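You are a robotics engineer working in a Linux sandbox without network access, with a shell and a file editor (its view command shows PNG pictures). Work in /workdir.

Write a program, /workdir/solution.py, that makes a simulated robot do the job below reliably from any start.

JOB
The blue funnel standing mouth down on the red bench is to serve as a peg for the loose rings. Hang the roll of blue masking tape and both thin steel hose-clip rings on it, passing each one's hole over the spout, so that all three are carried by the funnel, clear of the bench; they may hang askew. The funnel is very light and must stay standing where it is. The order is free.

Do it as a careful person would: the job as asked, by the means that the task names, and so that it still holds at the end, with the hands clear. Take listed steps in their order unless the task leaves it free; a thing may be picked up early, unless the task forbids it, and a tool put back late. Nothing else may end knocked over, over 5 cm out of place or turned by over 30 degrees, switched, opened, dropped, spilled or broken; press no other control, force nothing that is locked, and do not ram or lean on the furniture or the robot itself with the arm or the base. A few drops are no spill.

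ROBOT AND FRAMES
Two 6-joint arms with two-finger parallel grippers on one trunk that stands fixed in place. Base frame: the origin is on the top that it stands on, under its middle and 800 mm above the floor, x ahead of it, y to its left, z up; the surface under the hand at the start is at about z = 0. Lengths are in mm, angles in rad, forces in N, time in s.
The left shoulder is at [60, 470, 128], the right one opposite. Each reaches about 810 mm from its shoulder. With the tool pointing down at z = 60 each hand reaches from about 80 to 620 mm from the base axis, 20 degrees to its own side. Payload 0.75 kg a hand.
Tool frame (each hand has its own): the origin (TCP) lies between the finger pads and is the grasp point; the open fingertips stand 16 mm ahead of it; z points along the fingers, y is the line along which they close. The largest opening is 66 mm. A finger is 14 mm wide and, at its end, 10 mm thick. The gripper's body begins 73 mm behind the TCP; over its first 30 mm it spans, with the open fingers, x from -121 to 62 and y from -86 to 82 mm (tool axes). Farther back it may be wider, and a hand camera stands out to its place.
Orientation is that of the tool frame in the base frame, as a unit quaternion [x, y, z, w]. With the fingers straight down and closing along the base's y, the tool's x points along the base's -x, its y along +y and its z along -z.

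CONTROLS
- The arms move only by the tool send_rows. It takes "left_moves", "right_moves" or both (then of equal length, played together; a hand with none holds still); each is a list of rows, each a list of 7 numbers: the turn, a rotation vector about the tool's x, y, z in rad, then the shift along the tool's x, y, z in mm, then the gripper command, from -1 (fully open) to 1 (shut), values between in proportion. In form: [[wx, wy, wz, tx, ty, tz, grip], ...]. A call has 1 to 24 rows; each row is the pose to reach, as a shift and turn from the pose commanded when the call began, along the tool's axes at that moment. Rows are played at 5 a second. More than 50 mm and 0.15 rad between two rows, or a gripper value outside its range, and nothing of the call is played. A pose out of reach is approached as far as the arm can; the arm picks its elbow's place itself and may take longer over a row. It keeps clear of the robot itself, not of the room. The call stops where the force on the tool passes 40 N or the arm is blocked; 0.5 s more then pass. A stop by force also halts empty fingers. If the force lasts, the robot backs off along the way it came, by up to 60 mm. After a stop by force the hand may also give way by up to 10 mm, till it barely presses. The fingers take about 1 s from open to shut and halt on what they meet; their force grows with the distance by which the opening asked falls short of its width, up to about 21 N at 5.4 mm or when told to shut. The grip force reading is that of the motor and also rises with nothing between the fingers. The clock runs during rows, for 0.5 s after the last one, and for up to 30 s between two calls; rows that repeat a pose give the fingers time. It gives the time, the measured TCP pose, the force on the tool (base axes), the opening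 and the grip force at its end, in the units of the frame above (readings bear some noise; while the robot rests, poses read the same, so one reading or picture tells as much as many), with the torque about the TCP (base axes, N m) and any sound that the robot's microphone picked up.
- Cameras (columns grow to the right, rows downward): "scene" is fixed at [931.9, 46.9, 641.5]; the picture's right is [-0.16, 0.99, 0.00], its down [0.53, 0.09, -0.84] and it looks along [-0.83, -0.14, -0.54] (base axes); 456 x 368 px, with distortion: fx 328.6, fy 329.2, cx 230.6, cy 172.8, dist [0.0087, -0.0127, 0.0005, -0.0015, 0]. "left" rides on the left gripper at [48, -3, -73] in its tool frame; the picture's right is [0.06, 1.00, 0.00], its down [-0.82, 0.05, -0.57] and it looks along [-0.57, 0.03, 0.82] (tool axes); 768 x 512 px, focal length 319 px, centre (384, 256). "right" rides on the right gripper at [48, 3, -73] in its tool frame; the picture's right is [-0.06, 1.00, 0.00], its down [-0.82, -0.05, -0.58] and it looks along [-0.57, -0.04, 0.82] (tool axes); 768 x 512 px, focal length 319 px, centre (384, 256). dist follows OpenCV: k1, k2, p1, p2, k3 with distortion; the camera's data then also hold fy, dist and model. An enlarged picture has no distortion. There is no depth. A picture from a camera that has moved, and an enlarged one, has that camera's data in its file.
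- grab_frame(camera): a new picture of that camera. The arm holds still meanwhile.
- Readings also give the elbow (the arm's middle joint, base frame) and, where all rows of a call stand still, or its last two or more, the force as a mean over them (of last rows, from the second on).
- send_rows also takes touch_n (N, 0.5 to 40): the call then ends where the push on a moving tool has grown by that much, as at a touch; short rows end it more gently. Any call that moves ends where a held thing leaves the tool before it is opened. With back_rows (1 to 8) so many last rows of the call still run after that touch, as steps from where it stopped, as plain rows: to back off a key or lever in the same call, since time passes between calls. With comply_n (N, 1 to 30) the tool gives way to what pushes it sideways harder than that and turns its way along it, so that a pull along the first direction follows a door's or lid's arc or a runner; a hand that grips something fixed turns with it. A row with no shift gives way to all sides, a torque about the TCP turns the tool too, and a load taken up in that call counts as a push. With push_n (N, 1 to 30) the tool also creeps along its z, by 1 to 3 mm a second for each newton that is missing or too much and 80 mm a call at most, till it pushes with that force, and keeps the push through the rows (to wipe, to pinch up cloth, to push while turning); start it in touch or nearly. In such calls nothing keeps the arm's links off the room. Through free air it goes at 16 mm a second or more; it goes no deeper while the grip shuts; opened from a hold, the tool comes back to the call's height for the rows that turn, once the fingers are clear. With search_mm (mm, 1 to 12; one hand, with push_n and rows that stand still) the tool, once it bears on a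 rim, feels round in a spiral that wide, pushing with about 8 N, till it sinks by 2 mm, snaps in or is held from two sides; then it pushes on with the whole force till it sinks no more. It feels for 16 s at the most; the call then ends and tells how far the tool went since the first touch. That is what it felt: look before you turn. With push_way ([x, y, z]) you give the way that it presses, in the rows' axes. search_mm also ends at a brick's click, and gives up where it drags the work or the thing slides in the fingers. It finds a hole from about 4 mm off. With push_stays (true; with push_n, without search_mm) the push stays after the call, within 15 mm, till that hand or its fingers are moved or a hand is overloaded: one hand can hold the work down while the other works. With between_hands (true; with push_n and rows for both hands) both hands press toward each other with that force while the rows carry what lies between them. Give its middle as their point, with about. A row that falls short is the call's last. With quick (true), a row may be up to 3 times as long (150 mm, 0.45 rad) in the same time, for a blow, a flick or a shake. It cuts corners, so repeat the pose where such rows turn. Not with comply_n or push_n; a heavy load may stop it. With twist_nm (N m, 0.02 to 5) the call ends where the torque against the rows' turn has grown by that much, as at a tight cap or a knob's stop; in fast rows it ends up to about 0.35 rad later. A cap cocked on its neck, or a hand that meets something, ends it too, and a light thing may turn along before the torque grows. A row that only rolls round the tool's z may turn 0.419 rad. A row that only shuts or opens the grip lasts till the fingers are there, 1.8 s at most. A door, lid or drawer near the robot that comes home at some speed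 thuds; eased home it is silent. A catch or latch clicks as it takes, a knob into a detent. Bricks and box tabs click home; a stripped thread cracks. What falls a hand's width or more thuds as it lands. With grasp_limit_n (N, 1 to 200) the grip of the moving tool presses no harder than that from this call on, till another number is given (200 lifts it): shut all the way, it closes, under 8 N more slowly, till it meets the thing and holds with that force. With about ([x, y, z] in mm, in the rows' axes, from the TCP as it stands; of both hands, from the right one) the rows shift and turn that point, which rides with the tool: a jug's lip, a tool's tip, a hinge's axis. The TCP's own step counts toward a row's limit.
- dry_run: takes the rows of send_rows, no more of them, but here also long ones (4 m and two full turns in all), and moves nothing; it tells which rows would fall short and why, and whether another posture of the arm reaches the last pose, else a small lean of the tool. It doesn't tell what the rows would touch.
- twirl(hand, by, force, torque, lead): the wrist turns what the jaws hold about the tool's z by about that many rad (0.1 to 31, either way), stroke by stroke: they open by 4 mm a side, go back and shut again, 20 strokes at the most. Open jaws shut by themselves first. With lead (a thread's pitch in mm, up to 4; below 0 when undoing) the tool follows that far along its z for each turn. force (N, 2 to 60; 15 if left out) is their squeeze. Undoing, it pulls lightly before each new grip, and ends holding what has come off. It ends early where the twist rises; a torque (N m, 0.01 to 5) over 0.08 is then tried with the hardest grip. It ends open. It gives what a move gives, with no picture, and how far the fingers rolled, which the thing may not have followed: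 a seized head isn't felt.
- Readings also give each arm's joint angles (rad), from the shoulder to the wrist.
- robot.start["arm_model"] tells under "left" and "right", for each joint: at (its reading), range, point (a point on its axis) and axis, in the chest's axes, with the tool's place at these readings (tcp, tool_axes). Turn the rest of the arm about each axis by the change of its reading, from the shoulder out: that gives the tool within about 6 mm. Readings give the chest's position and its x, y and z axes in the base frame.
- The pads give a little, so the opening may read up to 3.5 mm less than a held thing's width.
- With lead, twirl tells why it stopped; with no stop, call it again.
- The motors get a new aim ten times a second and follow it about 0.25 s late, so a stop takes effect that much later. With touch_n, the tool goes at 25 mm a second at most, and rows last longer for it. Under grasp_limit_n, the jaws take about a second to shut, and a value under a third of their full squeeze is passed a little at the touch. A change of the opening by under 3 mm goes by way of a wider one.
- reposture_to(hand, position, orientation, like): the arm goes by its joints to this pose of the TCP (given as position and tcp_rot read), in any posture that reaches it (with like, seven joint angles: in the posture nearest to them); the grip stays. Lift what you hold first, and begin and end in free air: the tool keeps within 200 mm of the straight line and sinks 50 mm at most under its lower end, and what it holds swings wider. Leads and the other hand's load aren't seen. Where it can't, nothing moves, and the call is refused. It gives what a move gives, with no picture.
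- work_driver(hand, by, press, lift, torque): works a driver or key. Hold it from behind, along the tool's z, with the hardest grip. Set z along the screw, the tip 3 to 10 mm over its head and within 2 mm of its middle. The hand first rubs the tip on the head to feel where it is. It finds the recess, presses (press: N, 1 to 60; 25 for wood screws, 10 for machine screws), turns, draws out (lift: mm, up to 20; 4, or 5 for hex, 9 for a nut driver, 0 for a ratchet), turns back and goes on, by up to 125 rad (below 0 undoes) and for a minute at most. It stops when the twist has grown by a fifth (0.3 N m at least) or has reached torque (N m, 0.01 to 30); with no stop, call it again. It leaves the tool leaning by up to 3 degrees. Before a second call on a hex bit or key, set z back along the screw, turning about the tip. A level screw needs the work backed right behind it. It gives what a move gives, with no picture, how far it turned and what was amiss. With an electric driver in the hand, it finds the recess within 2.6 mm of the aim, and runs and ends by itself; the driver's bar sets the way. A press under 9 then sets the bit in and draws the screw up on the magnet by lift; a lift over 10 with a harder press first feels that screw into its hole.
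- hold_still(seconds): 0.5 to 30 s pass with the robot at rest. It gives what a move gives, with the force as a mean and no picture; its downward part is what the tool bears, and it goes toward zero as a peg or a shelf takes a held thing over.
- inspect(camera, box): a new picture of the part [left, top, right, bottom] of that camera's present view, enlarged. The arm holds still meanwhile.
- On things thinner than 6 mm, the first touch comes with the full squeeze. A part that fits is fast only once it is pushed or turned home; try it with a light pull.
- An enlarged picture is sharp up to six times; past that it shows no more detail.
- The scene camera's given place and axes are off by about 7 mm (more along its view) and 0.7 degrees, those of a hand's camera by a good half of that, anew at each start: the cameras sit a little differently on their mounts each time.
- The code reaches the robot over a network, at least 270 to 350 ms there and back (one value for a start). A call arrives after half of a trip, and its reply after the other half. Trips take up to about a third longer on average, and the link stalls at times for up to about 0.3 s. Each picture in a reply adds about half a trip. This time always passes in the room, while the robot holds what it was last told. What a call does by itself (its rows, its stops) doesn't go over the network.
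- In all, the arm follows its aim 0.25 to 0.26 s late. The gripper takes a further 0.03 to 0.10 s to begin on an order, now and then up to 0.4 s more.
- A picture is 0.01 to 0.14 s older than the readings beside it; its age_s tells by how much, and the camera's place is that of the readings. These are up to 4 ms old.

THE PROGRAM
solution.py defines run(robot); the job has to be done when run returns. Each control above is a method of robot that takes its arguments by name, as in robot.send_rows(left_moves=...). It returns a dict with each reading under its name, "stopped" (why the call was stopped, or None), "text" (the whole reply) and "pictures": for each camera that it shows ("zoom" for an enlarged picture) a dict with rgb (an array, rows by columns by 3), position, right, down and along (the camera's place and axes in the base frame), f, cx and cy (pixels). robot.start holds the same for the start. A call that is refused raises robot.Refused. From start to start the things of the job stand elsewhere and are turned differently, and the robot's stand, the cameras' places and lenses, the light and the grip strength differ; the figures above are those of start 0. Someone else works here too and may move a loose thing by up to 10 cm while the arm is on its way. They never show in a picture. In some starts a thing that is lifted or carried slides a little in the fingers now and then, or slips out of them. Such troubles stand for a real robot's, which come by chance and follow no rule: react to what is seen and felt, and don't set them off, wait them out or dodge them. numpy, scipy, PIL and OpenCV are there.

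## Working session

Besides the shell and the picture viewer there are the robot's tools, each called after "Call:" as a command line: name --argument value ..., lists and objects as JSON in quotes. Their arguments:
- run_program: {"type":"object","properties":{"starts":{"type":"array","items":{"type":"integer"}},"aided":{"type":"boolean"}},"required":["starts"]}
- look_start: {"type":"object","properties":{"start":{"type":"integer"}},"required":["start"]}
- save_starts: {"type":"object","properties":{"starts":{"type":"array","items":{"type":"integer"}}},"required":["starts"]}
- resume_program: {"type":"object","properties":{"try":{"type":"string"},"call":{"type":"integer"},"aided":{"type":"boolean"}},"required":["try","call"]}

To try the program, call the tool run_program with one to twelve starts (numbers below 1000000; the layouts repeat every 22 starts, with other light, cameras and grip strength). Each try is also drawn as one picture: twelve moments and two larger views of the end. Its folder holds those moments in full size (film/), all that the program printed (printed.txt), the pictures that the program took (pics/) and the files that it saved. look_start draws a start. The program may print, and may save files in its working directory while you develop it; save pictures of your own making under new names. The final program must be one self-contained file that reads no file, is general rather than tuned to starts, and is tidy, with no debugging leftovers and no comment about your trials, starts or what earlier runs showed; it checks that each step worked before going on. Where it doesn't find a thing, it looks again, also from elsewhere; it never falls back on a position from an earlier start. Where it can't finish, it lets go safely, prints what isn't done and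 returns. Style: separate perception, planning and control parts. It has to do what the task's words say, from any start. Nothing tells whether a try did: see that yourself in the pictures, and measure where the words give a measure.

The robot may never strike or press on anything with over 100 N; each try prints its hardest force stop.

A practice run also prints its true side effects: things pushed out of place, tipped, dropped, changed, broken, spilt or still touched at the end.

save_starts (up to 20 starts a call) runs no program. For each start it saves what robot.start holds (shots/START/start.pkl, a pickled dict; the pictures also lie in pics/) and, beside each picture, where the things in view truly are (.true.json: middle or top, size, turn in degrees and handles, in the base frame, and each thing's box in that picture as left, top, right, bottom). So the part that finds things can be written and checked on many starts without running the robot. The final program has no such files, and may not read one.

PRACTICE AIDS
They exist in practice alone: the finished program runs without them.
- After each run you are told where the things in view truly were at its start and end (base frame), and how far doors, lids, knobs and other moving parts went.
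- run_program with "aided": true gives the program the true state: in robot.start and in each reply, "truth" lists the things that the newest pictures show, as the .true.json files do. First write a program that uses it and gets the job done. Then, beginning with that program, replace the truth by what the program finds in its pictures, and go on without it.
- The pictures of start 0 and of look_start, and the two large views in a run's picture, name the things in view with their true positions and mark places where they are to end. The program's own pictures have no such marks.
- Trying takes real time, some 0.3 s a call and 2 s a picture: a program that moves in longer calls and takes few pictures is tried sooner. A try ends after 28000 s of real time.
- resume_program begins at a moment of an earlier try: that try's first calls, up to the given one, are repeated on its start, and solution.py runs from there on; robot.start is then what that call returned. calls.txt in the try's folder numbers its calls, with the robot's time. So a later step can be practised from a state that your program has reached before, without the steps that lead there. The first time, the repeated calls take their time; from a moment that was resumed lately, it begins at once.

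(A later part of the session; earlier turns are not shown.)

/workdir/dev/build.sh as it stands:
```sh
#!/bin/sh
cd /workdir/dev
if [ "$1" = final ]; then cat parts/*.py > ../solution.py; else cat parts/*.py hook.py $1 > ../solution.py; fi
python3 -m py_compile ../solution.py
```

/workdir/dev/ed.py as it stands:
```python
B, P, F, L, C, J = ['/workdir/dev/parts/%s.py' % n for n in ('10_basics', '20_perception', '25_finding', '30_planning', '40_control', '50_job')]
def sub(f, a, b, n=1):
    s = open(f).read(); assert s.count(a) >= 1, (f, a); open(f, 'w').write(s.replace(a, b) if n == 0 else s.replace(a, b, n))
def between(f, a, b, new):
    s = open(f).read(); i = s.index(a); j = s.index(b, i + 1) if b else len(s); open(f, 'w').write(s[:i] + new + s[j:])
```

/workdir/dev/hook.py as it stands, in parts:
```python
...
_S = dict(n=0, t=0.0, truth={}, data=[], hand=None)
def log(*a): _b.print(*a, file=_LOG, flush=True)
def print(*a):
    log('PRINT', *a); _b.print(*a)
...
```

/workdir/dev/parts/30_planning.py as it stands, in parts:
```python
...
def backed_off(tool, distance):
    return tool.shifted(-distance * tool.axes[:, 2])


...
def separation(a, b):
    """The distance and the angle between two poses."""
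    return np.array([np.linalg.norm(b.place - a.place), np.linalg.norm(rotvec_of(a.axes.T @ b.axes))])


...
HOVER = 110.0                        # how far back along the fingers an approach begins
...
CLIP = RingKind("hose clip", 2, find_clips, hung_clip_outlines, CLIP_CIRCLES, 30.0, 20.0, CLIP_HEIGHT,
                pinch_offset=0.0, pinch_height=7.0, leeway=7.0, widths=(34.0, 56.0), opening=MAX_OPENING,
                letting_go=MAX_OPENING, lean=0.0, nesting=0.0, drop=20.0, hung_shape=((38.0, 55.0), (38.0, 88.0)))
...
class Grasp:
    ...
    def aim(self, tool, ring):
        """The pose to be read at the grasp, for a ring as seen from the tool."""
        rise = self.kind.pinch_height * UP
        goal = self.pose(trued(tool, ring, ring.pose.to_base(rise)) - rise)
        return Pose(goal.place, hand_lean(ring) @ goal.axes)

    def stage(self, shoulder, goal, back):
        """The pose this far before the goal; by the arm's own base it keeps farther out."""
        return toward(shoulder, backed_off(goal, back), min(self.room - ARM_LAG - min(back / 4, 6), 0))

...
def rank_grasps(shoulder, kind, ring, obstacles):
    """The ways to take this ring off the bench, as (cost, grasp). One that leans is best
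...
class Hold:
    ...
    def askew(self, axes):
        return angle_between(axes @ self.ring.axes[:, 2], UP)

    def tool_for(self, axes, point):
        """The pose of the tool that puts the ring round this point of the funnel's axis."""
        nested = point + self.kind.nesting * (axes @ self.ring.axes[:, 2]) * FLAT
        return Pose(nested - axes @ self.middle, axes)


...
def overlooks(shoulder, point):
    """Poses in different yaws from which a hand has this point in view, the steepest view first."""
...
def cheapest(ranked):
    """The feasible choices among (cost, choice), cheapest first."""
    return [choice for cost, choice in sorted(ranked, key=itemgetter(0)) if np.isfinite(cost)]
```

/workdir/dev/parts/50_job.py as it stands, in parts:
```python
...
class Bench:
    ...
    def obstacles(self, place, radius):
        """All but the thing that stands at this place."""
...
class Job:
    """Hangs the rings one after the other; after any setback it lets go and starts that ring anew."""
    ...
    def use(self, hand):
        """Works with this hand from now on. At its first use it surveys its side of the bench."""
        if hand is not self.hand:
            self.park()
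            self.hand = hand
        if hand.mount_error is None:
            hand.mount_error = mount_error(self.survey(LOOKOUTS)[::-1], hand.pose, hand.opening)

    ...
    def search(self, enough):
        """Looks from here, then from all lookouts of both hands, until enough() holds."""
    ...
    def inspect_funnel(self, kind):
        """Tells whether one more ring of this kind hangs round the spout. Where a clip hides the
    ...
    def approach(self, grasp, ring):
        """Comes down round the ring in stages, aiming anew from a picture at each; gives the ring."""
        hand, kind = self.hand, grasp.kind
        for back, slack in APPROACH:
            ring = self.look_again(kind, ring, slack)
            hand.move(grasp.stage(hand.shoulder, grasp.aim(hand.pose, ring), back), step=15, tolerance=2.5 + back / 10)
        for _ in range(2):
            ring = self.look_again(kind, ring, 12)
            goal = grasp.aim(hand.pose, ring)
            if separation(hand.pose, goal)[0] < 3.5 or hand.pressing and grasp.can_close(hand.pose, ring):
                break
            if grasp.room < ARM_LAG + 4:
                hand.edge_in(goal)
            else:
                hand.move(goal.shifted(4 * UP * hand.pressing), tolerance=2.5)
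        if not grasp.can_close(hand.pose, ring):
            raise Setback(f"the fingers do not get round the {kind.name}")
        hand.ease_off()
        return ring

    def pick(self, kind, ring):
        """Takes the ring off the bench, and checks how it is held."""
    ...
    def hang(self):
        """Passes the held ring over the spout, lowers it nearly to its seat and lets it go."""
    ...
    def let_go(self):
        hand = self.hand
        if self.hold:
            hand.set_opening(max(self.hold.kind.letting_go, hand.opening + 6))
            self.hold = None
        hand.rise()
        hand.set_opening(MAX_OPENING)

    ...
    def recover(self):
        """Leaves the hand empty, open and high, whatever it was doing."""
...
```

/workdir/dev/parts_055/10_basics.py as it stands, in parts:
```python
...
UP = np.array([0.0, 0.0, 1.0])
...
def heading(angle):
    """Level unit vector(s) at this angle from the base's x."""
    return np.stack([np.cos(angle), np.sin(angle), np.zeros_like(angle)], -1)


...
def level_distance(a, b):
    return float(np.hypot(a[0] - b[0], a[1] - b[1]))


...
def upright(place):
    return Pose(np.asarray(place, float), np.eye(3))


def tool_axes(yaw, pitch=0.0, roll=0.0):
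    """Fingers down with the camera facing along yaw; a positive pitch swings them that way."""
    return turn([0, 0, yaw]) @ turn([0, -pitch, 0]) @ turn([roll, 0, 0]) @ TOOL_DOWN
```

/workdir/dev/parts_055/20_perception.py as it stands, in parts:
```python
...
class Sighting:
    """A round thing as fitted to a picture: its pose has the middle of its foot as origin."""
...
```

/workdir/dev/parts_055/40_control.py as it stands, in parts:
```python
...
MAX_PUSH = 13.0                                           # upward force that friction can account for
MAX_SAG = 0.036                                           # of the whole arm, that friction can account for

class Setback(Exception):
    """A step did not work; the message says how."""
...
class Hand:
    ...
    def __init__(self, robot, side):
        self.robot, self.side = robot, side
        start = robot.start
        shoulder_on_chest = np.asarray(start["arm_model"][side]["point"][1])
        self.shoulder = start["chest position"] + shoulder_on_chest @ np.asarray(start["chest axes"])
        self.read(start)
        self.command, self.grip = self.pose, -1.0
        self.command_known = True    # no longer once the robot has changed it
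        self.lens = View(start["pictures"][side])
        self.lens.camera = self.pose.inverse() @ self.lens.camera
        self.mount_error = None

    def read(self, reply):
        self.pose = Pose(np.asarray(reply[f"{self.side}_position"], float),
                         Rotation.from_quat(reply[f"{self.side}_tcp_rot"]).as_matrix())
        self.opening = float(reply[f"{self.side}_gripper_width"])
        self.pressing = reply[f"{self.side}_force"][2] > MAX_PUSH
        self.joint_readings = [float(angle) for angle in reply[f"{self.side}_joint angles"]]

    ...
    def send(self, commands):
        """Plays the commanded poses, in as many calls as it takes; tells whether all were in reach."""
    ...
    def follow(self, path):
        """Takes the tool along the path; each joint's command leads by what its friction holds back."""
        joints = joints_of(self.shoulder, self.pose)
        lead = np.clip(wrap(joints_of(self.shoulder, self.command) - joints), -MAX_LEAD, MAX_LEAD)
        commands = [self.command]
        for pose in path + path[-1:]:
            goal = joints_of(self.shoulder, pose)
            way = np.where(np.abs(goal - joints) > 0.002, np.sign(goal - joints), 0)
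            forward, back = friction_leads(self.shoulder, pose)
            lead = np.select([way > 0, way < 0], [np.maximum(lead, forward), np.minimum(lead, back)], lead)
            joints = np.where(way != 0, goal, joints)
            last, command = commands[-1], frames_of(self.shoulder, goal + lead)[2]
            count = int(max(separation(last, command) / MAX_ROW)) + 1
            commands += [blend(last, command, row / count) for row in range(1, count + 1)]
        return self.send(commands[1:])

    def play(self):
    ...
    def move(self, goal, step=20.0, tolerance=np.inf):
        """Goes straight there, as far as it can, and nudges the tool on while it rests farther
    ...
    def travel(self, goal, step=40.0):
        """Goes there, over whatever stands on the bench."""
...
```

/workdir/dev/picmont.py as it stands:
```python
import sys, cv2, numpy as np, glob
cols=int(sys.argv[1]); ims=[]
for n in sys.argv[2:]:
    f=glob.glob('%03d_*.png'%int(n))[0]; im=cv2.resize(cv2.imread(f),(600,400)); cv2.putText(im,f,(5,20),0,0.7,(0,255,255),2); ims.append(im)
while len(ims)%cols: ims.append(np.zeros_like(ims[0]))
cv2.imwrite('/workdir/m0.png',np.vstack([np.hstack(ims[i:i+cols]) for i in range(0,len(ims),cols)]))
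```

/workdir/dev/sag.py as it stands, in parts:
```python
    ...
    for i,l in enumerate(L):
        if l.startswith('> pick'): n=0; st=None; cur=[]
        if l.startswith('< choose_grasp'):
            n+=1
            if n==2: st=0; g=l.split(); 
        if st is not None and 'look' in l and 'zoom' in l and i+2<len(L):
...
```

```bash
cd /workdir/dev; sed -i 's/if n==2: st=0; g=l.split(); /if n%2==0: st=0; g=l.split(); cur=[]/' sag.py; sed -i "s/if l.startswith('> pick'): n=0/if l.startswith(('> pick','PRINT')): n=0/" sag.py; python3 sag.py '0[45]*'; grep -l "limit at 6" ../runs/0[3-5]*/printed.txt
```

```text
240
0 200 29 stage1 [-2.8 -1.9 -0.9 -0.5  0.3  0.8  1.3] stage2 [-2.4 -1.8 -0.9 -0.6  0.1  1.4  1.7]
200 280 69 stage1 [-5.  -2.7 -1.2 -0.4  0.7  2.   3. ] stage2 [-4.8 -3.7 -1.3 -0.6 -0.1  0.6  1.2]
280 360 84 stage1 [-13.1  -3.   -1.8  -1.1   0.1   2.3   3.2] stage2 [-13.9  -2.9  -1.9  -0.8  -0.3   0.7   1.5]
360 440 30 stage1 [-2.5 -2.5 -0.8 -0.   1.9  2.6  3.5] stage2 [-4.  -3.4 -1.6 -0.2  0.2  0.9  2. ]
440 700 28 stage1 [-8.8 -6.3 -3.1 -0.7 -0.2  1.4  2.4] stage2 [-8.2 -5.6 -3.  -1.6 -0.2  0.4  1.9]
corr 0.6307814454774048
040_start6 [490.7  -0.5  -4.2  -8.2]
044_start78 [ 5.119e+02  0.000e+00 -7.200e+00  4.000e-01]
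044_start80 [ 4.658e+02 -2.000e-01 -8.800e+00 -2.800e+00]
056_start131 [ 3.086e+02  2.000e-01 -1.310e+01 -1.390e+01]
../runs/031_start53/printed.txt
../runs/039_start11/printed.txt
../runs/056_start131/printed.txt
```

```bash
cd /workdir/runs/056_start131; grep -vE "fit|truth|look|hardship|choose_grasp hose" log.txt | awk '/move_aside hose/{f=1} f' | head -118 | sed 's/ w=.*F=/ F=/; s/ d=\[[^]]*\]//' | awk '/err/{printf " %s\n",$0; next}{printf "\n%s",$0}' | grep -v '^$' | cut -c1-170
```

```text
> move_aside hose clip 
> pick hose clip 
  #16 dry left hand would fall short: row 17, 18, 19, 20, 21 (row 17: the arm would meet the robot's body; short by 4.0 mm and 0.0 rad; no c
< choose_grasp yaw -1.51 pitch -0.68 off -5 room 6  cpu 0.7
  #17 rows l n=19 t=69.5 p=[ 74.7 291.3 102.7] F=[-2. -2.  6.]       err [-1.6  0.6  1.3] [-0.  -0.2  0.2]
  #20 dry left hand would fall short: row 12, 13, 14, 15, 16, 17, 18, 19, 20, 21 (row 12: the arm would meet the robot's body; short by 3.0 
< choose_grasp yaw -1.49 pitch -0.68 off -5 room -4  cpu 0.7
  #21 rows l n=3 t=76.3 p=[ 86.8 275.5 108.2] F=[-3. 12. -2.]       err [ 2.3 -0.9  0.6] [-0.2 -0.4  0.2]
  #23 rows l n=8 t=81.8 p=[ 79.2 317.   57.7] F=[ 2. -2.  6.]       err [0.7 0.7 0.4] [ 0.1 -0.1  0.3]
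  #25 rows l n=4 t=86.8 p=[ 75.7 331.1  36.6] F=[ 1. -2.  6.]       err [ 1.1  0.6 -0.9] [ 0.1 -0.3  0.4]
  #27 rows l n=4 t=91.3 p=[ 72.3 349.5  20.9] F=[ 2. -8. 14.]       err [ 0.9 -0.5  0.8] [-0.1 -0.4  0.3]
     can_close off -14.1 -0.2 -0.8
  #29 dry left hand would fall short: row 21, 22, 23 (row 21: the arm would meet the robot's body; short by 3.0 mm and 0.0 rad; no clear pos
  #30 rows l n=3 t=95.2 p=[ 73.1 360.3  22.4] F=[  1. -11.  -4.] 
  #32 rows l n=3 t=97.1 p=[ 73.  361.4  21.3] F=[ 1.  5. 13.] 
  #34 dry left hand would fall short: row 21, 22, 23 (row 21: the arm would meet the robot's body; short by 4.0 mm and 0.0 rad; no clear pos
  #35 rows l n=3 t=102.0 p=[ 73.2 362.2  21.5] F=[ -1. -11.  -0.] 
  #37 rows l n=3 t=103.8 p=[ 73.2 360.9  21.2] F=[-2.  0. 20.] 
     can_close off -3.9 0.9 -1.5
  #38 rows l n=2 t=105.0 p=[ 73.2 360.9  21.2] F=[-1. -0. 10.] 
  #39 rows l n=3 t=106.7 p=[ 73.4 361.4  21. ] F=[-2.  2.  7.] 
  #40 rows l n=9 t=109.4 p=[ 78.9 315.4  42.6] F=[-1. 10.  1.]       err [ 1.6 -3.3 -4. ] [ 2.2 -0.4  0. ]
PRINT Trying again: the hose clip is held only by its edge.
> put_down
  #42 rows l n=20 t=121.1 p=[ 60.2 200.  103.1] F=[-0. -3.  6.]       err [  1.4  -2.7 -10. ] [ 2.7 -0.2  0.1]
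  #43 rows l n=9 t=123.7 p=[ 37.8 250.5  44.9] F=[  2. -13.  -4.]       err [ 0.4  2.3 -6. ] [1.6 0.2 0.1]
  #44 rows l n=5 t=125.5 p=[ 30.  264.7  28.1] F=[  3. -13.  -6.]       err [ 0.6 -0.6  0.5] [-0.  -0.1 -0.2]
> let_go
  #45 rows l n=3 t=128.1 p=[ 29.6 264.5  28. ] F=[-0.  4. -0.] 
  #46 rows l n=13 t=131.6 p=[ 53.1 208.5  88.4] F=[-2. 12. -0.]       err [-0.1 -4.8 -9.8] [ 2.4 -0.  -0.2]
  #47 rows l n=10 t=134.4 p=[ 55.6 201.1 196.5] F=[ 1.  0. -9.]       err [ 2.5 -7.4 -3.5] [ 0.9 -0.4  0.2]
< let_go  cpu 0.1
< put_down  cpu 4.4
> pick roll of tape 
> choose_grasp roll of tape 
< choose_grasp yaw 0.09 pitch 0.00 off 47 room 16  cpu 2.1
  #49 rows l n=23 t=170.3 p=[275.4 372.1 133. ] F=[ 0. -2.  7.]       err [-1.9 -5.5 -3. ] [ 2.6 -0.   0.1]
> choose_grasp roll of tape 
< choose_grasp yaw 0.09 pitch 0.00 off 47 room 16  cpu 2.4
  #53 rows l n=3 t=176.1 p=[275.  372.2 131.6] F=[ 0. -2.  5.] 
  #54 rows l n=2 t=177.4 p=[278.  371.7 138.7] F=[-8.  3. -5.]       err [-0.7 -6.1  2.5] [ 0.9 -0.6  0.1]
  #56 rows l n=8 t=180.7 p=[276.7 376.1  70.1] F=[ 0. -1.  6.]       err [-0.8 -2.7 -1.2] [1.4 0.9 0.7]
  #58 rows l n=4 t=183.1 p=[275.6 379.2  43.8] F=[ 1. -1.  7.]       err [-2.4 -0.8 -3.9] [1.4 0.4 1.2]
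  #60 rows l n=3 t=185.4 p=[276.9 380.3  22.3] F=[ 2. -2.  6.]       err [-0.9 -0.6 -3.3] [1.1 0.1 1.2]
  #61 rows l n=2 t=186.6 p=[272.9 382.2  22.2] F=[ 3. -2. -2.]       err [-4.9  1.3 -3.4] [1.6 1.1 0.9]
  #62 rows l n=2 t=187.8 p=[280.2 379.8  25.2] F=[ 1.  1. -6.]       err [ 2.4 -1.1 -0.4] [ 1.2 -0.3  0.9]
     can_close off -2.1 1.2 0.0
  #64 rows l n=3 t=190.5 p=[281.3 379.4  25.8] F=[ 3. -0.  0.] 
  #65 rows l n=7 t=192.8 p=[280.4 371.1  61.7] F=[  0.   0. -12.]       err [-1.2 -7.2  0.9] [ 0.9 -0.3 -0.6]
< pick  cpu 11.6
> carry_to_spout
  #68 rows l n=24 t=203.3 p=[146.3 260.2 196.9] F=[  4. -11.   4.] 
  #69 rows l n=7 t=205.5 p=[123.6 255.2 191.9] F=[ 2. -8.  5.]       err [-0.5 -5.9 -2.2] [ 1.3 -0.  -0. ]
< carry_to_spout  cpu 3.9
> close_in  
  #71 rows l n=5 t=210.1 p=[146.7 240.8 182. ] F=[-1.  0.  4.]       err [ 1.  -7.3 -8.9] [2.8 0.2 0.5]
  #72 rows l n=4 t=211.7 p=[147.  248.2 161.5] F=[  1. -11.   3.]       err [ 1.3  0.1 -4.4] [1.4 0.2 0.5]
  #73 rows l n=2 t=212.9 p=[141.8 246.6 163.7] F=[  4. -11.   2.]       err [-3.9 -1.5 -2.2] [ 0.2  0.2 -0.9]
  #74 rows l n=2 t=214.2 p=[146.7 244.8 171.3] F=[-0. -1. -9.]       err [ 1.  -3.3  5.4] [-0.2 -0.9 -0.7]
  #76 rows l n=7 t=219.1 p=[149.3 241.1 173. ] F=[-1. -1.  5.]       err [ 2.4 -4.5 -8.9] [2.7 0.8 1.4]
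  #77 rows l n=5 t=220.9 p=[145.7 243.  152.1] F=[  3. -11.   2.]       err [-1.2 -2.6 -4.8] [ 1.4 -0.  -0.6]
  #78 rows l n=3 t=222.3 p=[146.3 245.6 154.4] F=[  2. -12.   2.]       err [-0.6 -0.  -2.5] [ 0.1 -0.3 -0.5]
  #79 rows l n=2 t=223.6 p=[147.2 242.1 161.9] F=[ -1.  -1. -10.]       err [ 0.3 -3.5  5. ] [-0.4 -0.5 -0.2]
< close_in  cpu 2.2
  #80 rows l n=9 t=226.2 p=[151.4 245.2 103.4] F=[ 0. -2.  6.]       err [ 4.5 -0.4 -8.7] [2.8 0.3 1.6]
  #81 rows l n=3 t=227.7 p=[145.3 244.8 106.9] F=[  4. -12.   1.]       err [-1.6 -0.8 -5.2] [ 1.2  0.1 -0.7]
  #82 rows l n=2 t=228.9 p=[145.6 244.3 111.7] F=[  3. -12.  -0.]       err [-1.3 -1.3 -0.4] [-0.2 -0.1 -0.4]
  #84 rows l n=11 t=234.8 p=[148.8 250.   53.4] F=[-5. -1. 18.]       err [ 1.6  4.3 -7.9] [2.6 0.2 1. ]
> let_go
  #85 rows l n=3 t=237.8 p=[148.5 249.8  53.4] F=[-1.  1. -1.] 
  #86 rows l n=13 t=241.2 p=[135.9 240.7 136.9] F=[ 2. -1. -9.]       err [-0.3 -5.3 -5.6] [ 1.7  0.1 -0.6]
  #87 rows l n=6 t=243.3 p=[135.6 236.8 204.4] F=[ 1. -1. -8.]       err [-0.3 -3.9  4.4] [-0.6  0.3 -0.2]
  #88 rows l n=3 t=246.1 p=[135.5 236.6 204.7] F=[-1.  3. -1.] 
< let_go  cpu 0.1
> inspect_funnel roll of tape
  #89 rows l n=13 t=249.6 p=[212.6 221.1 205.1] F=[-7. 11. -6.]       err [ 1.1 -8.6 -8.2] [2.4 0.3 0.3]
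< inspect_funnel True cpu 3.0
> pick hose clip 
< choose_grasp yaw -2.29 pitch 0.18 off 0 room 16  cpu 1.3
  #92 rows l n=23 t=261.6 p=[ 33.7 172.9 112.9] F=[-1. -1.  6.]       err [ -0.8  -0.6 -14.1] [ 3.   0.2 -1. ]
< choose_grasp yaw -2.30 pitch 0.18 off 0 room 16  cpu 1.7
  #96 rows l n=3 t=267.2 p=[ 32.7 164.6 130.3] F=[ 1. -3. -6.] 
```

```bash
cd /workdir/runs/056_start131; n=$(grep -n "#27 rows" log.txt | cut -d: -f1); sed -n "$n,$((n+26))p" log.txt | cut -c1-330; grep -h "TEXT" ../0[3-5]*/log.txt | grep -v "TEXT \[\]" | sed 's/[0-9.]\+/N/g' | cut -c1-330 | sort | uniq -c | sort -rn | head -12
```

```text
  #27 rows l n=4 d=[ 4.  -1.2 25.7] t=91.3 p=[ 72.3 349.5  20.9] w=65.8 F=[ 2. -8. 14.] 
     err [ 0.9 -0.5  0.8] [-0.1 -0.4  0.3]
  #28 look 14 zoom
     fit clip s=0.52 at [ 64.8 372.2   4.6] tilt [ 0.4 -2.1] | in tool [ 7.9 -4.9 27.3] [35.1 -0.9]
     can_close off -14.1 -0.2 -0.8
  #29 dry left hand would fall short: row 21, 22, 23 (row 21: the arm would meet the robot's body; short by 3.0 mm and 0.0 rad; no clear pos
  #30 rows l n=3 d=[10.   2.4  1.4] t=95.2 p=[ 73.1 360.3  22.4] w=65.8 F=[  1. -11.  -4.] 
      truth hose clip [ 24. 163.   6.] t0 [ 63. 372.   6.] t0
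  #32 rows l n=3 d=[-0.9 -0.1  4.3] t=97.1 p=[ 73.  361.4  21.3] w=65.7 F=[ 1.  5. 13.] 
  #33 look 15 zoom
     fit clip s=0.52 at [ 68.1 374.    4.3] tilt [-0.1 -2.2] | in tool [-0.7 -3.2 21.2] [36.  -0.4]
  #34 dry left hand would fall short: row 21, 22, 23 (row 21: the arm would meet the robot's body; short by 4.0 mm and 0.0 rad; no clear pos
  #35 rows l n=3 d=[ 2.5  3.4 -3.3] t=102.0 p=[ 73.2 362.2  21.5] w=65.9 F=[ -1. -11.  -0.] 
  #37 rows l n=3 d=[-0.9 -0.2  4.3] t=103.8 p=[ 73.2 360.9  21.2] w=65.9 F=[-2.  0. 20.] 
     can_close off -3.9 0.9 -1.5
  #38 rows l n=2 d=[ 1.3  0.  -1.5] t=105.0 p=[ 73.2 360.9  21.2] w=65.9 F=[-1. -0. 10.] 
  #39 rows l n=3 d=[0. 0. 0.] t=106.7 p=[ 73.4 361.4  21. ] w=48.1 F=[-2.  2.  7.] 
      truth hose clip [ 24. 163.   6.] t0 [ 72. 373.   6.] t0
  #40 rows l n=9 d=[-20.4   1.  -50.4] t=109.4 p=[ 78.9 315.4  42.6] w=48.1 F=[-1. 10.  1.] 
      truth hose clip [ 24. 163.   6.] t0 [ 77. 327.  28.] t2
     err [ 1.6 -3.3 -4. ] [ 2.2 -0.4  0. ]
  #41 look 16 zoom
     fit held s=0.35 at [ 81.9 328.3  26.2] tilt [-0.3 -2.2] | in tool [-2.5  4.2 20.4] [39.1  0. ]
PRINT Trying again: the hose clip is held only by its edge.
> put_down
  #42 rows l n=20 d=[ -37.2  -27.4 -121.8] t=121.1 p=[ 60.2 200.  103.1] w=48.1 F=[-0. -3.  6.] 
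      truth hose clip [ 24. 163.   6.] t0 [ 53. 208.  86.] t3
      9     TEXT ["left hand out of reach, approached as far as the arm can: row N (row N: the arm would meet the robot's body; short by N mm and N rad)"]
      4     TEXT ['heard: thud']
      2     TEXT ['right hand out of reach, approached as far as the arm can: row N (row N: the arm is stretched; short by N mm and N rad)']
      1     TEXT ['left hand out of reach, approached as far as the arm can: row N (row N: joint N at its end (N is at the shoulder); short by N mm and N rad)']
      1     TEXT ['heard: thud, thud, thud']
```

```bash
cd /workdir/dev; cat > oerr.py <<'E'
import re,glob,sys,numpy as np
num=r'[-+]?\d+\.?\d*'
allv=[]
for f in sorted(glob.glob('/workdir/runs/%s/log.txt'%sys.argv[1])):
    L=open(f).read().split('\n'); v=[]
    for i,l in enumerate(L):
        if l.strip().startswith('err'):
            e=[float(x) for x in re.findall(num,l)]
            if len(e)==6: v.append(np.linalg.norm(e[3:]))
    if v:
        v=np.array(v); allv+=list(v)
        if (v>1.7).mean()>0.06: print(f.split('/')[-2],len(v),'share>1.7: %.2f'%(v>1.7).mean(),'max %.1f'%v.max(), ''.join(str(min(9,int(x))) for x in v))
print(len(allv),np.percentile(allv,[50,75,90,95,98,99]).round(2))
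E
python3 oerr.py '0[45]*' | cut -c1-220
```

```text
056_start131 87 share>1.7: 0.20 max 3.3 000000000002210212111121112101310031021023031021000000000000000000000000000000000000000
4837 [0.46 0.68 0.91 1.08 1.3  1.51]
```

```bash
cd /workdir/dev; cat > /tmp/e.py <<'E'
from ed import *
sub(C,'''        return self.send(commands[1:])
''','''        in_reach = self.send(commands[1:])
        if separation(self.pose, path[-1])[1] > MAX_SKEW:
            self.command_known = False
        return in_reach
''')
sub(C,'''MAX_SAG = 0.036 ''','''MAX_SKEW = 0.03                                           # of the tool from its goal, likewise
MAX_SAG = 0.036 ''')
s=open(C).read()
a='''MAX_SKEW = 0.03                                           # of the tool from its goal, likewise
'''
b=[l for l in s.split('\n') if l.startswith('MAX_SAG')][0]+'\n'
s=s.replace(a+b,b+a)
s=s.replace("self.command_known = True    # no longer once the robot has changed it","self.command_known = True    # no longer once the robot has changed it, or seems to have")
open(C,'w').write(s)
sub(J,'''            hand.move(grasp.stage(hand.shoulder, grasp.aim(hand.pose, ring), back), step=15, tolerance=2.5 + back / 10)
''','''            stage = grasp.stage(hand.shoulder, grasp.aim(hand.pose, ring), back)
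            hand.move(stage, step=15 if back else 8, tolerance=2.5 + back / 10)
''')
E
PYTHONPATH=. python3 /tmp/e.py; sed -n 6,14p parts/40_control.py; cd ../runs/055_start141; cat printed.txt; awk '{printf "%s:%s ",$1,substr($4,1,4)}' calls.txt | cut -c1-1700; ls pics | grep png | tr '\n' ' ' | sed 's/.png//g' | cut -c1-700
```

```text
MAX_ROWS, MAX_CALL_TURN = 24, 2.0
MAX_ROW = np.array([45.0, 0.135])                         # distance and angle between two rows
MAX_LEAD = np.array([0.025, 0.08, 0.04, 0.03, 0.03, 0.03])   # of each joint's command over its reading
MAX_PUSH = 13.0                                           # upward force that friction can account for
MAX_SAG = 0.036                                           # of the whole arm, that friction can account for
MAX_SKEW = 0.03                                           # of the tool from its goal, likewise


Trying again: the roll of tape is not in the fingers.
Trying again: the hose clip is not in the fingers.
Trying again: stopped in row 6 (left hand): the held thing left the tool.
Trying again: stopped in row 4 (left hand): the force on the tool passed its limit at 44 N (the readings are from after the stop).
Done: roll of tape, 1 of 1 seen hanging on the funnel.
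Done: hose clip, 2 of 2 seen hanging on the funnel.
1:send 2:grab 3:send 4:grab 5:send 6:grab 7:send 8:grab 9:send 10:grab 11:send 12:grab 13:send 14:grab 15:insp 16:dry_ 17:send 18:grab 19:insp 20:dry_ 21:send 22:insp 23:send 24:insp 25:send 26:insp 27:send 28:send 29:send 30:insp 31:send 32:send 33:insp 34:send 35:send 36:send 37:send 38:send 39:send 40:send 41:dry_ 42:send 43:grab 44:insp 45:dry_ 46:send 47:send 48:insp 49:send 50:insp 51:send 52:insp 53:send 54:insp 55:send 56:send 57:send 58:send 59:send 60:send 61:grab 62:dry_ 63:send 64:grab 65:insp 66:dry_ 67:send 68:send 69:insp 70:send 71:insp 72:send 73:insp 74:send 75:insp 76:send 77:send 78:insp 79:dry_ 80:send 81:grab 82:send 83:send 84:insp 85:send 86:send 87:send 88:send 89:insp 90:send 91:send 92:send 93:send 94:send 95:send 96:insp 97:dry_ 98:send 99:grab 100:insp 101:dry_ 102:send 103:insp 104:send 105:insp 106:send 107:insp 108:send 109:send 110:insp 111:send 112:send 113:insp 114:dry_ 115:send 116:send 117:grab 118:send 119:send 120:insp 121:send 122:send 123:send 124:insp 125:send 126:send 127:send 128:send 129:send 130:insp 131:dry_ 132:send 133:send 134:grab 135:insp 136:dry_ 137:send 138:insp 139:send 140:insp 141:send 142:insp 143:send 144:send 145:insp 146:send 147:send 148:send 149:send 150:send 151:grab 152:send 153:send 154:grab 155:insp 156:dry_ 157:send 158:grab 159:insp 160:dry_ 161:send 162:insp 163:send 164:insp 165:send 166:insp 167:send 168:insp 169:send 170:send 171:send 172:insp 173:dry_ 174:send 175:grab 176:send 177:send 178:insp 179:send 180:send 181:send 182:send 183:send 184:repo 185:send 186:insp 187:send 188:insp 189:send 190:send 191:insp 192:grab 193:send 194:send 195:grab 196:send 197:grab 198:send 199:grab 200:send 201:grab
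000_left 000_right 000_scene 002_left 005_left 008_left 011_left 014_left 017_left 020_left 021_zoom 025_left 026_zoom 029_zoom 032_zoom 034_zoom 039_zoom 043_zoom 057_left 058_zoom 063_zoom 065_zoom 068_zoom 070_zoom 079_left 083_left 084_zoom 089_zoom 091_zoom 093_zoom 096_zoom 099_zoom 103_left 107_zoom 113_zoom 121_zoom 125_left 126_zoom 129_zoom 132_zoom 134_zoom 137_zoom 141_zoom 146_left 149_zoom 154_zoom 161_zoom 166_left 167_zoom 170_zoom 172_zoom 174_zoom 178_zoom 184_left 188_left 189_zoom 192_left 193_zoom 196_zoom 198_zoom 201_zoom 203_zoom 207_zoom 210_left 214_zoom 222_zoom 225_zoom 228_zoom 229_left 233_left 235_left 237_left 239_left 241_left 242_zoom 247_left 248_zoom 251_z
```

```bash
cd /workdir/runs/055_start141; awk '$1>200{printf "%s:%s ",$1,substr($4,1,4)}' calls.txt | cut -c1-1300; echo; ls pics | grep png | awk -F_ '$1>240' | tr '\n' ' ' | sed 's/.png//g'; cd pics; python3 /workdir/dev/picmont.py 4 $(ls | grep png | awk -F_ '$1>=241{print $1+0}' | head -16 | tr '\n' ' ')
```

```text
201:grab 202:send 203:grab 204:insp 205:dry_ 206:send 207:send 208:grab 209:insp 210:dry_ 211:send 212:insp 213:send 214:insp 215:send 216:insp 217:send 218:send 219:send 220:grab 221:dry_ 222:send 223:repo 224:send 225:grab 226:insp 227:dry_ 228:send 229:insp 230:send 231:insp 232:send 233:insp 234:send 235:insp 236:send 237:send 238:send 239:insp 240:dry_ 241:send 242:grab 243:send 244:send 245:insp 246:send 247:send 248:send 249:send 250:insp 251:send 252:send 253:send 254:send 255:send 256:insp 257:send 

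241_left 242_zoom 247_left 248_zoom 251_zoom 253_zoom 255_zoom 260_left 265_left 266_zoom 269_zoom 271_zoom 274_zoom 276_zoom 280_zoom 283_left 287_zoom 292_zoom 298_zoom 
```

View /workdir/m0.png

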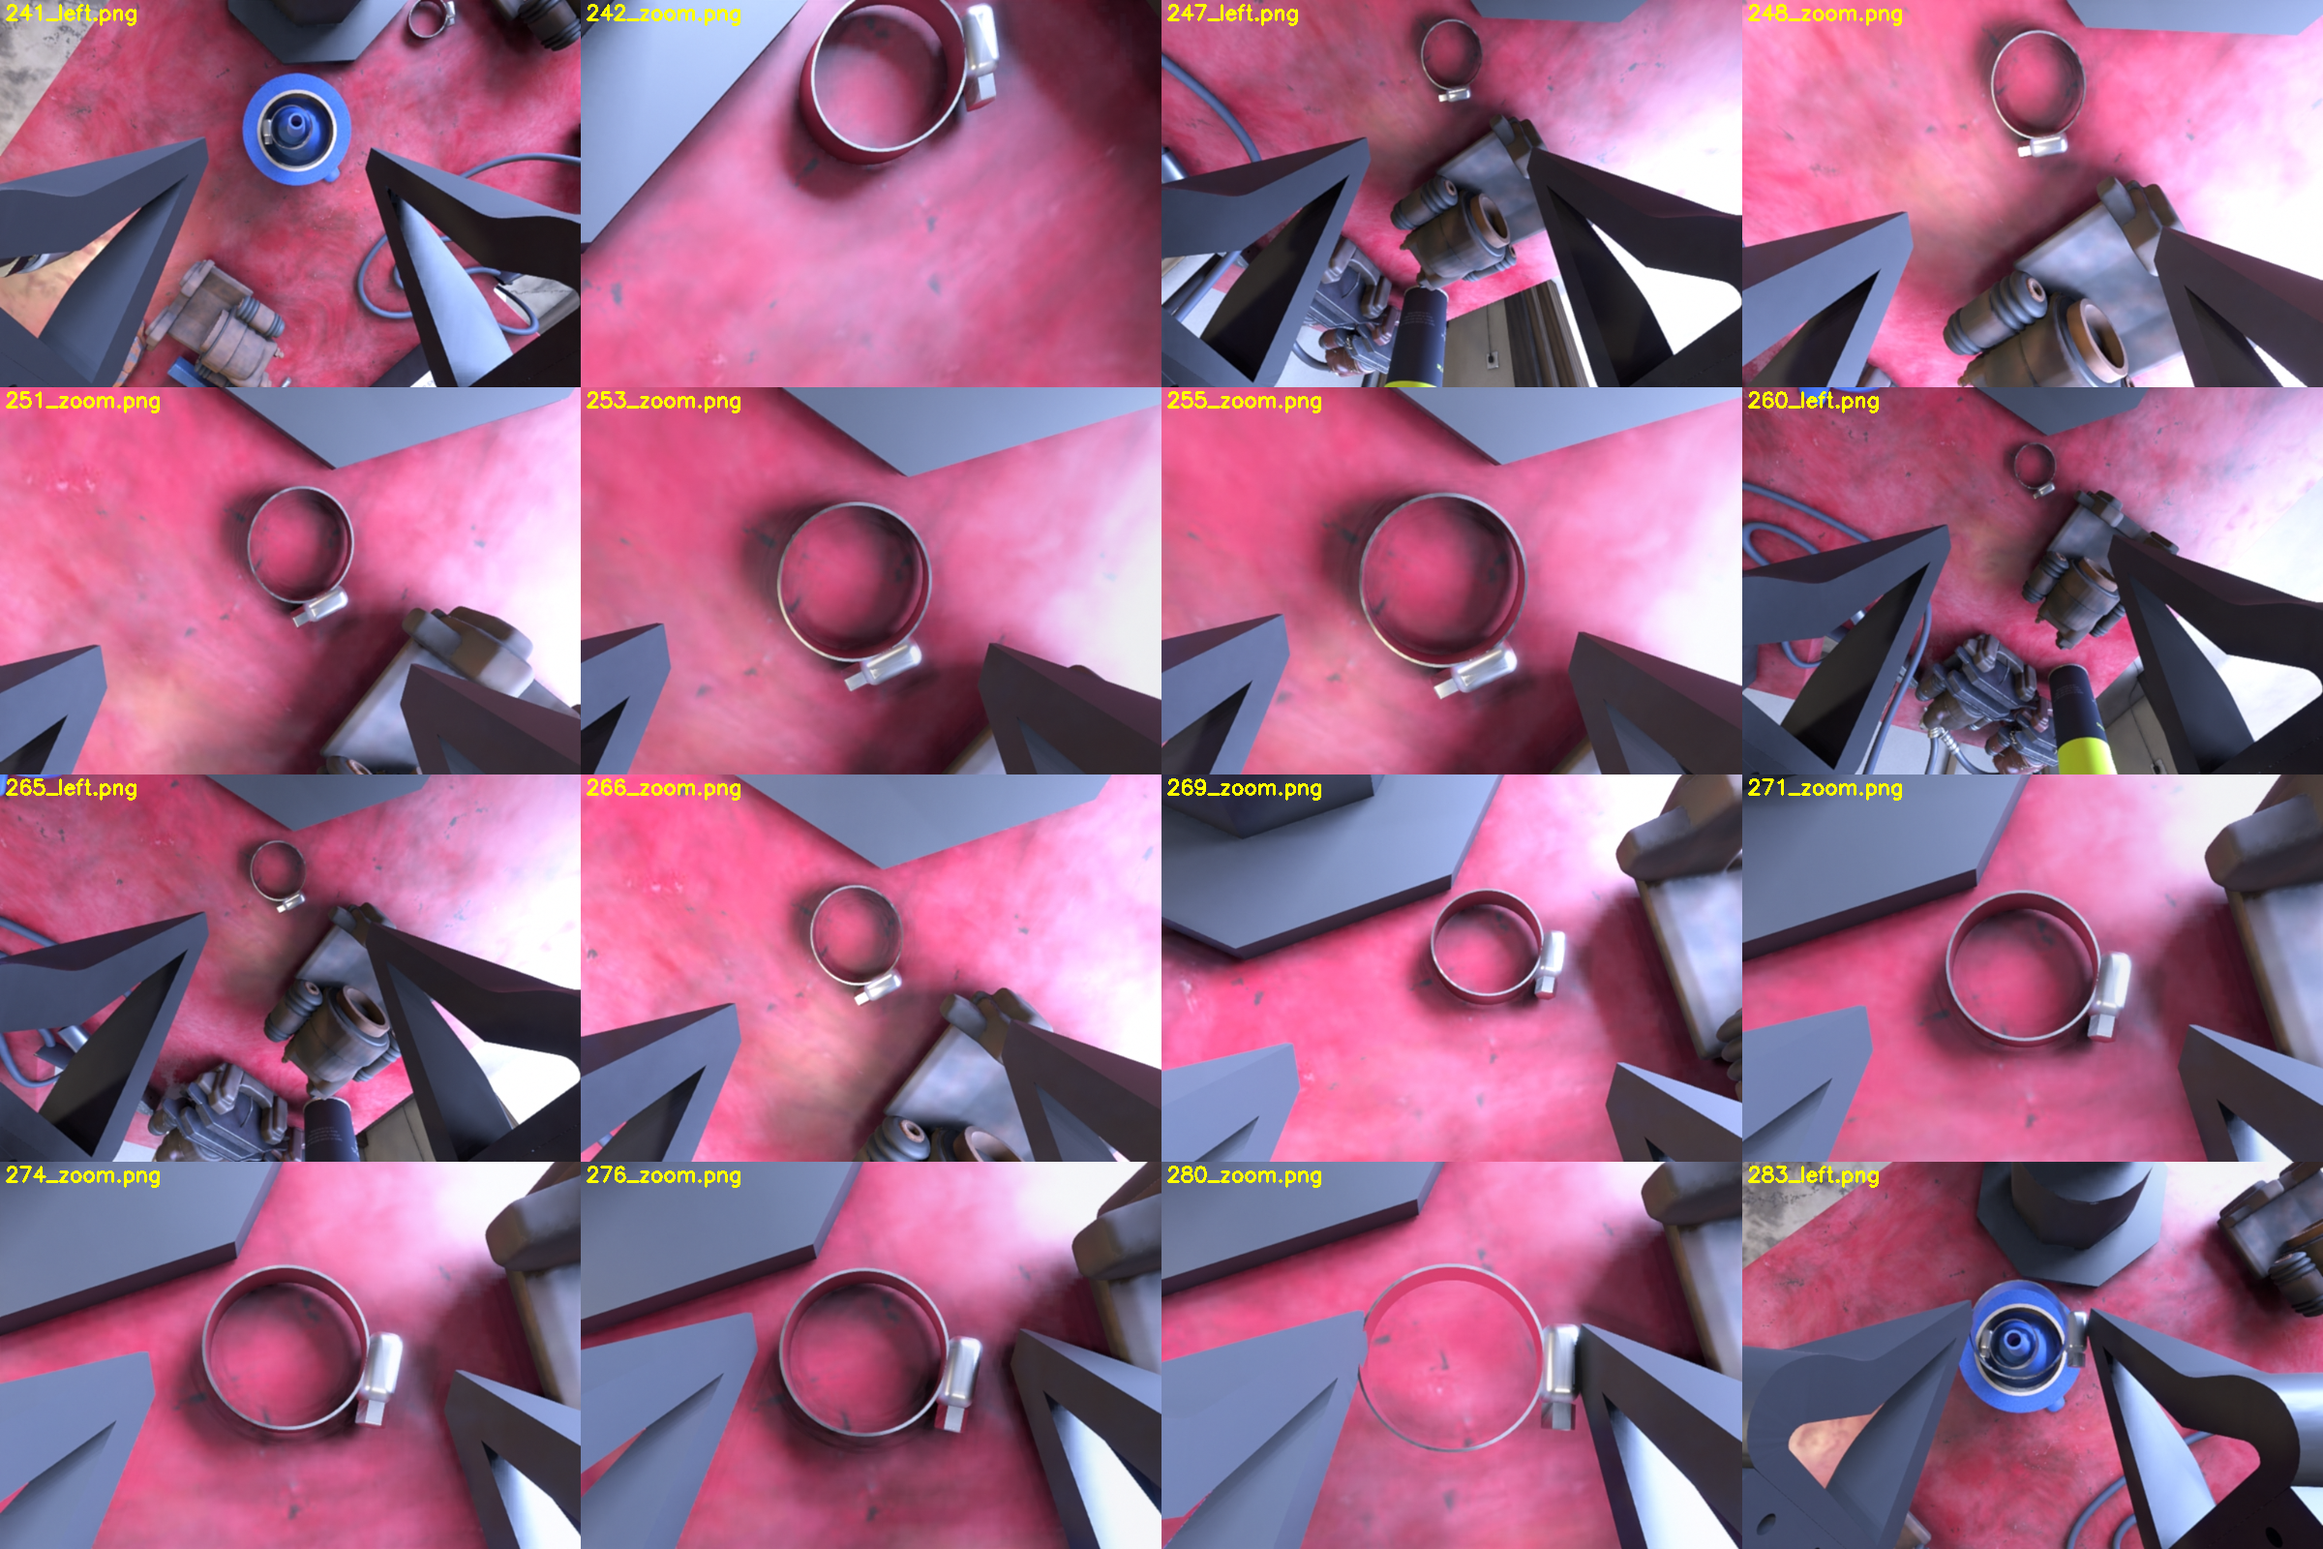

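```bash
cd /workdir/dev; cat > fz.py <<'E'
import re,glob,sys,numpy as np
num=r'[-+]?\d+\.?\d*'
v=[]
for f in sorted(glob.glob('/workdir/runs/0[45]*/log.txt')):
    L=open(f).read().split('\n'); n=0; st=None
    for i,l in enumerate(L):
        if l.startswith(('> pick','PRINT')): n=0; st=None
        if l.startswith('< choose_grasp'):
            n+=1
            if n%2==0: st=0
        if st is not None and 'look' in l and 'zoom' in l:
            st+=1
            if st==3: st=None
        if st and ' rows ' in l and L[i+1].strip().startswith('err'):
            F=[float(x) for x in re.findall(num,l.split('F=')[1].split(']')[0])]; e=[float(x) for x in re.findall(num,L[i+1])]
            v.append(F[2])
            if F[2]>11: print(f.split('/')[-2],st,F,e[:3])
print(len(v),np.percentile(v,[50,90,99,100]))
E
python3 fz.py
```

```text
504 [6.   8.   8.97 9.  ]
```

```bash
cd /workdir/dev; cat > /tmp/e.py <<'E'
from ed import *
sub(J,'''tolerance=2.5 + back / 10)
''','''tolerance=2.5 + back / 10)
            if back and hand.pressing:
                raise Setback(f"the hand meets something on its way to the {kind.name}")
''')
E
PYTHONPATH=. python3 /tmp/e.py; cat > x_mast.py <<'E'

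# ---- development test: lay a clip by the mast again and again, sight it from afar, and take it from there ----
def _lay(self, spot):
    hand, hold = self.hand, self.hold
    ranked = rank_grasps(hand.shoulder, CLIP, Sighting(upright(spot), 1.0), self.bench.obstacles(spot, 30))
    ranked = [(c + 6 * hold.askew(tool_axes(g.yaw, g.pitch)) ** 2, g) for c, g in ranked]
    g = cheapest(ranked)[0]
    rest = hold.tool_for(tool_axes(g.yaw, g.pitch), spot + 15 * UP)
    log('ROUND lay at', spot, 'r %.0f' % np.linalg.norm(spot))
    hand.travel(backed_off(rest, HOVER), step=30)
    hand.move(backed_off(rest, 30), step=15)
    hand.move(rest, step=10)
    self.let_go()
    self.failed.clear()
    hand.travel(overlooks(hand.shoulder, self.bench.tip)[0])
def _run_test(self):
    bench = self.bench
    rng = np.random.default_rng(int(abs(self.hand.lens.camera.place).sum() * 1000 + self.hand.lens.colours.sum()) % 100000)
    self.use(self.hand)
    self.search(lambda: bench.funnel is not None and len(bench.loose[CLIP]) > 1)
    spot = np.zeros(3); laid = 0
    for _ in range(10):
        try:
            near = lambda: [r for r in bench.loose[CLIP] if level_distance(r.place, spot) < (90 if laid else 900)]
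            if not self.search(near): log('ROUND lost'); break
            ring = min(near(), key=lambda r: level_distance(r.place, spot))
            log('ROUND pick', ring.place, 'truth', _S['truth']['hose clip'][:, :2].tolist())
            self.pick(CLIP, ring)
            log('ROUND held bite %.1f askew %.2f' % (self.hold.bite, self.hold.askew(tool_axes(0))))
            if laid == 5:
                self.hang(); log('ROUND hung', self.inspect_funnel(CLIP)); break
            spot = rng.uniform(76, 90) * heading(np.radians((50, 75, 100, 30, 125)[laid] + rng.uniform(-10, 10)))
            _lay(self, spot); laid += 1
        except Setback as setback:
            log('ROUND setback', setback); print(setback); self.recover()
Job.run = _run_test
E
./build.sh x_mast.py
```

```text
(no output)
```

Call:
run_program --starts '[138,0]' --aided true

```text
start 138: the program ran to its end; ended at 553 s after 209 calls; force stops 0; side effects: none; picture: runs/057_start138/film.png
truly, at the start (base frame, mm): masking tape middle [271.0, 263.0, 13.0], turned 78.0 degrees; funnel middle [253.0, 106.0, 63.0], turned 8.0 degrees; hose clip middle [117.0, -7.0, 6.0], turned -136.0 degrees; hose clip middle [64.0, 177.0, 6.0], turned -74.0 degrees; C-clamp screw middle [278.0, -477.0, 13.0], turned to 0.0 degrees (shut 0.0, open 16920.0); tin of brake grease middle [515.0, -430.0, 15.0], turned -80.0 degrees; pink shop rag middle [404.0, -605.0, 14.0]; caliper guide pin middle [435.0, -329.0, 7.0], turned -99.0 degrees; C-clamp foot middle [274.0, -371.0, 13.0], slid to 0.0 (shut 0.0, open 118.0); measuring jug middle [605.0, -525.0, 73.0], turned -20.0 degrees; blue C-clamp middle [307.0, -318.0, 13.0], turned -88.0 degrees; black worn brake pad middle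 [195.0, -480.0, 5.0], turned -97.0 degrees; brake fluid bottle middle [650.0, -385.0, 112.0], turned -82.0 degrees; old dirty brake caliper bleed screw middle [333.0, 402.0, 39.0], turned to 0.0 degrees (shut 0.0, open 90.0); rusty worn brake pad middle [200.0, -305.0, 5.0], turned -82.0 degrees; steel parts dish middle [530.0, -240.0, 21.0], turned -90.0 degrees
truly, at the end (base frame, mm): masking tape middle [271.0, 263.0, 13.0], turned 78.0 degrees; funnel middle [253.0, 106.0, 63.0], turned 8.0 degrees; hose clip middle [49.0, -45.0, 6.0], turned -105.0 degrees; hose clip middle [34.0, 108.0, 5.0], turned 83.0 degrees; C-clamp screw middle [278.0, -477.0, 13.0], turned to 0.0 degrees (shut 0.0, open 16920.0); tin of brake grease middle [515.0, -430.0, 15.0], turned -80.0 degrees; pink shop rag middle [404.0, -605.0, 14.0]; caliper guide pin middle [435.0, -329.0, 7.0], turned -99.0 degrees; C-clamp foot middle [274.0, -371.0, 13.0], slid to 0.0 (shut 0.0, open 118.0); measuring jug middle [605.0, -525.0, 73.0], turned -20.0 degrees; blue C-clamp middle [307.0, -318.0, 13.0], turned -88.0 degrees; black worn brake pad middle [195.0, -480.0, 5.0], turned -97.0 degrees; brake fluid bottle middle [650.0, -385.0, 112.0], turned -82.0 degrees; rusty worn brake pad middle [200.0, -305.0, 5.0], turned -82.0 degrees; steel parts dish middle [530.0, -240.0, 21.0], turned -90.0 degrees; caliper guide pin middle [410.0, -199.0, 7.0], turned -84.0 degrees
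truly, parts that move: C-clamp screw turns from 0 (shut) to 16920 (open) degrees: 0 at the start, 0 to 0 on the way, 0 at the end; C-clamp foot slides from 0 (shut) to 118 (open) mm: 0 at the start, 0 to 0 on the way, 0 at the end; old dirty brake caliper bleed screw turns from 0 (shut) to 90 (open) degrees: 0 at the start, 0 to 0 on the way, 0 at the end; old dirty brake caliper piston slides from 0 (shut) to 16 (open) mm: 8.4 at the start, 8.4 to 8.4 on the way, 8.4 at the end; old dirty brake caliper left sleeve slides from 0 (shut) to 58 (open) mm: 0 at the start, 0 to 0 on the way, 0 at the end; old dirty brake caliper right sleeve slides from 0 (shut) to 58 (open) mm: 0 at the start, 0 to 0 on the way, 0 at the end; old rusty brake caliper piston slides from 0 (shut) to 16 (open) mm: 8.4 at the start, 8.4 to 8.4 on the way, 8.4 at the end; old rusty brake caliper left sleeve slides from 0 (shut) to 58 (open) mm: 0 at the start, 0 to 0 on the way, 0 at the end
the hose clip is not where it was
the hose clip is not in the fingers
there is no way to take the hose clip
there is no way to take the hose clip
the hose clip is not in the fingers
stopped in row 8 (left hand): the held thing left the tool
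the hose clip is not in the fingers

start 0: the program ran to its end; ended at 683 s after 223 calls; force stops 0; side effects: none; picture: runs/057_start0/film.png
truly, at the start (base frame, mm): masking tape middle [270.0, 250.0, 13.0], turned -90.0 degrees; funnel middle [221.0, 102.0, 63.0], turned -78.0 degrees; hose clip middle [139.0, -53.0, 6.0], turned -114.0 degrees; hose clip middle [66.0, 296.0, 6.0], turned 86.0 degrees; C-clamp screw middle [278.0, -477.0, 13.0], turned to 0.0 degrees (shut 0.0, open 16920.0); tin of brake grease middle [515.0, -430.0, 15.0], turned -80.0 degrees; pink shop rag middle [404.0, -605.0, 14.0]; caliper guide pin middle [435.0, -329.0, 7.0], turned -99.0 degrees; measuring jug middle [605.0, -525.0, 73.0], turned -20.0 degrees; C-clamp foot middle [274.0, -371.0, 13.0], slid to 0.0 (shut 0.0, open 118.0); blue C-clamp middle [307.0, -318.0, 13.0], turned -88.0 degrees; lid middle [650.0, -385.0, 216.0], turned -82.0 degrees; black worn brake pad middle [195.0, -480.0, 5.0], turned -97.0 degrees; spray button middle [441.0, 523.0, 214.0], slid to -0.0 (shut 0.0, open 3.0); brake fluid bottle middle [650.0, -385.0, 112.0], turned -82.0 degrees; old dirty brake caliper right sleeve middle [285.0, 379.0, 35.0], slid to 0.0 (shut 0.0, open 58.0)
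truly, at the end (base frame, mm): masking tape middle [270.0, 250.0, 13.0], turned -90.0 degrees; funnel middle [221.0, 102.0, 63.0], turned -78.0 degrees; hose clip middle [36.0, 156.0, 6.0], turned -67.0 degrees; hose clip middle [66.0, 296.0, 6.0], turned 86.0 degrees; old dirty brake caliper bleed screw middle [333.0, 402.0, 39.0], turned to 0.0 degrees (shut 0.0, open 90.0); brake cleaner can middle [441.0, 523.0, 103.0], turned -160.0 degrees; old dirty brake caliper right sleeve middle [285.0, 379.0, 35.0], slid to 0.0 (shut 0.0, open 58.0); old dirty brake caliper piston middle [263.0, 429.0, 37.0], slid to 8.4 (shut 0.0, open 16.0); old dirty brake caliper left sleeve middle [292.0, 476.0, 35.0], slid to 0.0 (shut 0.0, open 58.0); old dirty brake caliper middle [264.0, 429.0, 36.0], turned -94.0 degrees; clean new outer brake pad middle [442.0, 407.0, 41.0], turned -110.0 degrees; clean new inner brake pad middle [486.0, 391.0, 41.0], turned -110.0 degrees; red charger clamp middle [643.0, 352.0, 235.0], turned 25.0 degrees; grey-brown brake caliper middle [504.0, 384.0, 36.0], turned -110.0 degrees; grey-brown brake caliper right sleeve middle [511.0, 329.0, 35.0], slid to 0.0 (shut 0.0, open 58.0); red clamp lever middle [640.0, 351.0, 208.0], turned to 5.7 degrees (shut 0.0, open 24.0)
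truly, parts that move: C-clamp screw turns from 0 (shut) to 16920 (open) degrees: 0 at the start, 0 to 0 on the way, 0 at the end; C-clamp foot slides from 0 (shut) to 118 (open) mm: 0 at the start, 0 to 0 on the way, 0 at the end; spray button slides from 0 (shut) to 3 (open) mm: -0 at the start, -0 to -0 on the way, -0 at the end; old dirty brake caliper right sleeve slides from 0 (shut) to 58 (open) mm: 0 at the start, 0 to 0 on the way, 0 at the end; old dirty brake caliper piston slides from 0 (shut) to 16 (open) mm: 8.4 at the start, 8.4 to 8.4 on the way, 8.4 at the end; old dirty brake caliper bleed screw turns from 0 (shut) to 90 (open) degrees: 0 at the start, 0 to 0 on the way, 0 at the end; old dirty brake caliper left sleeve slides from 0 (shut) to 58 (open) mm: 0 at the start, 0 to 0 on the way, 0 at the end; vernier slider slides from 0 (shut) to 150 (open) mm: 30 at the start, 30 to 30 on the way, 30 at the end
the left hand cannot get where it should
```

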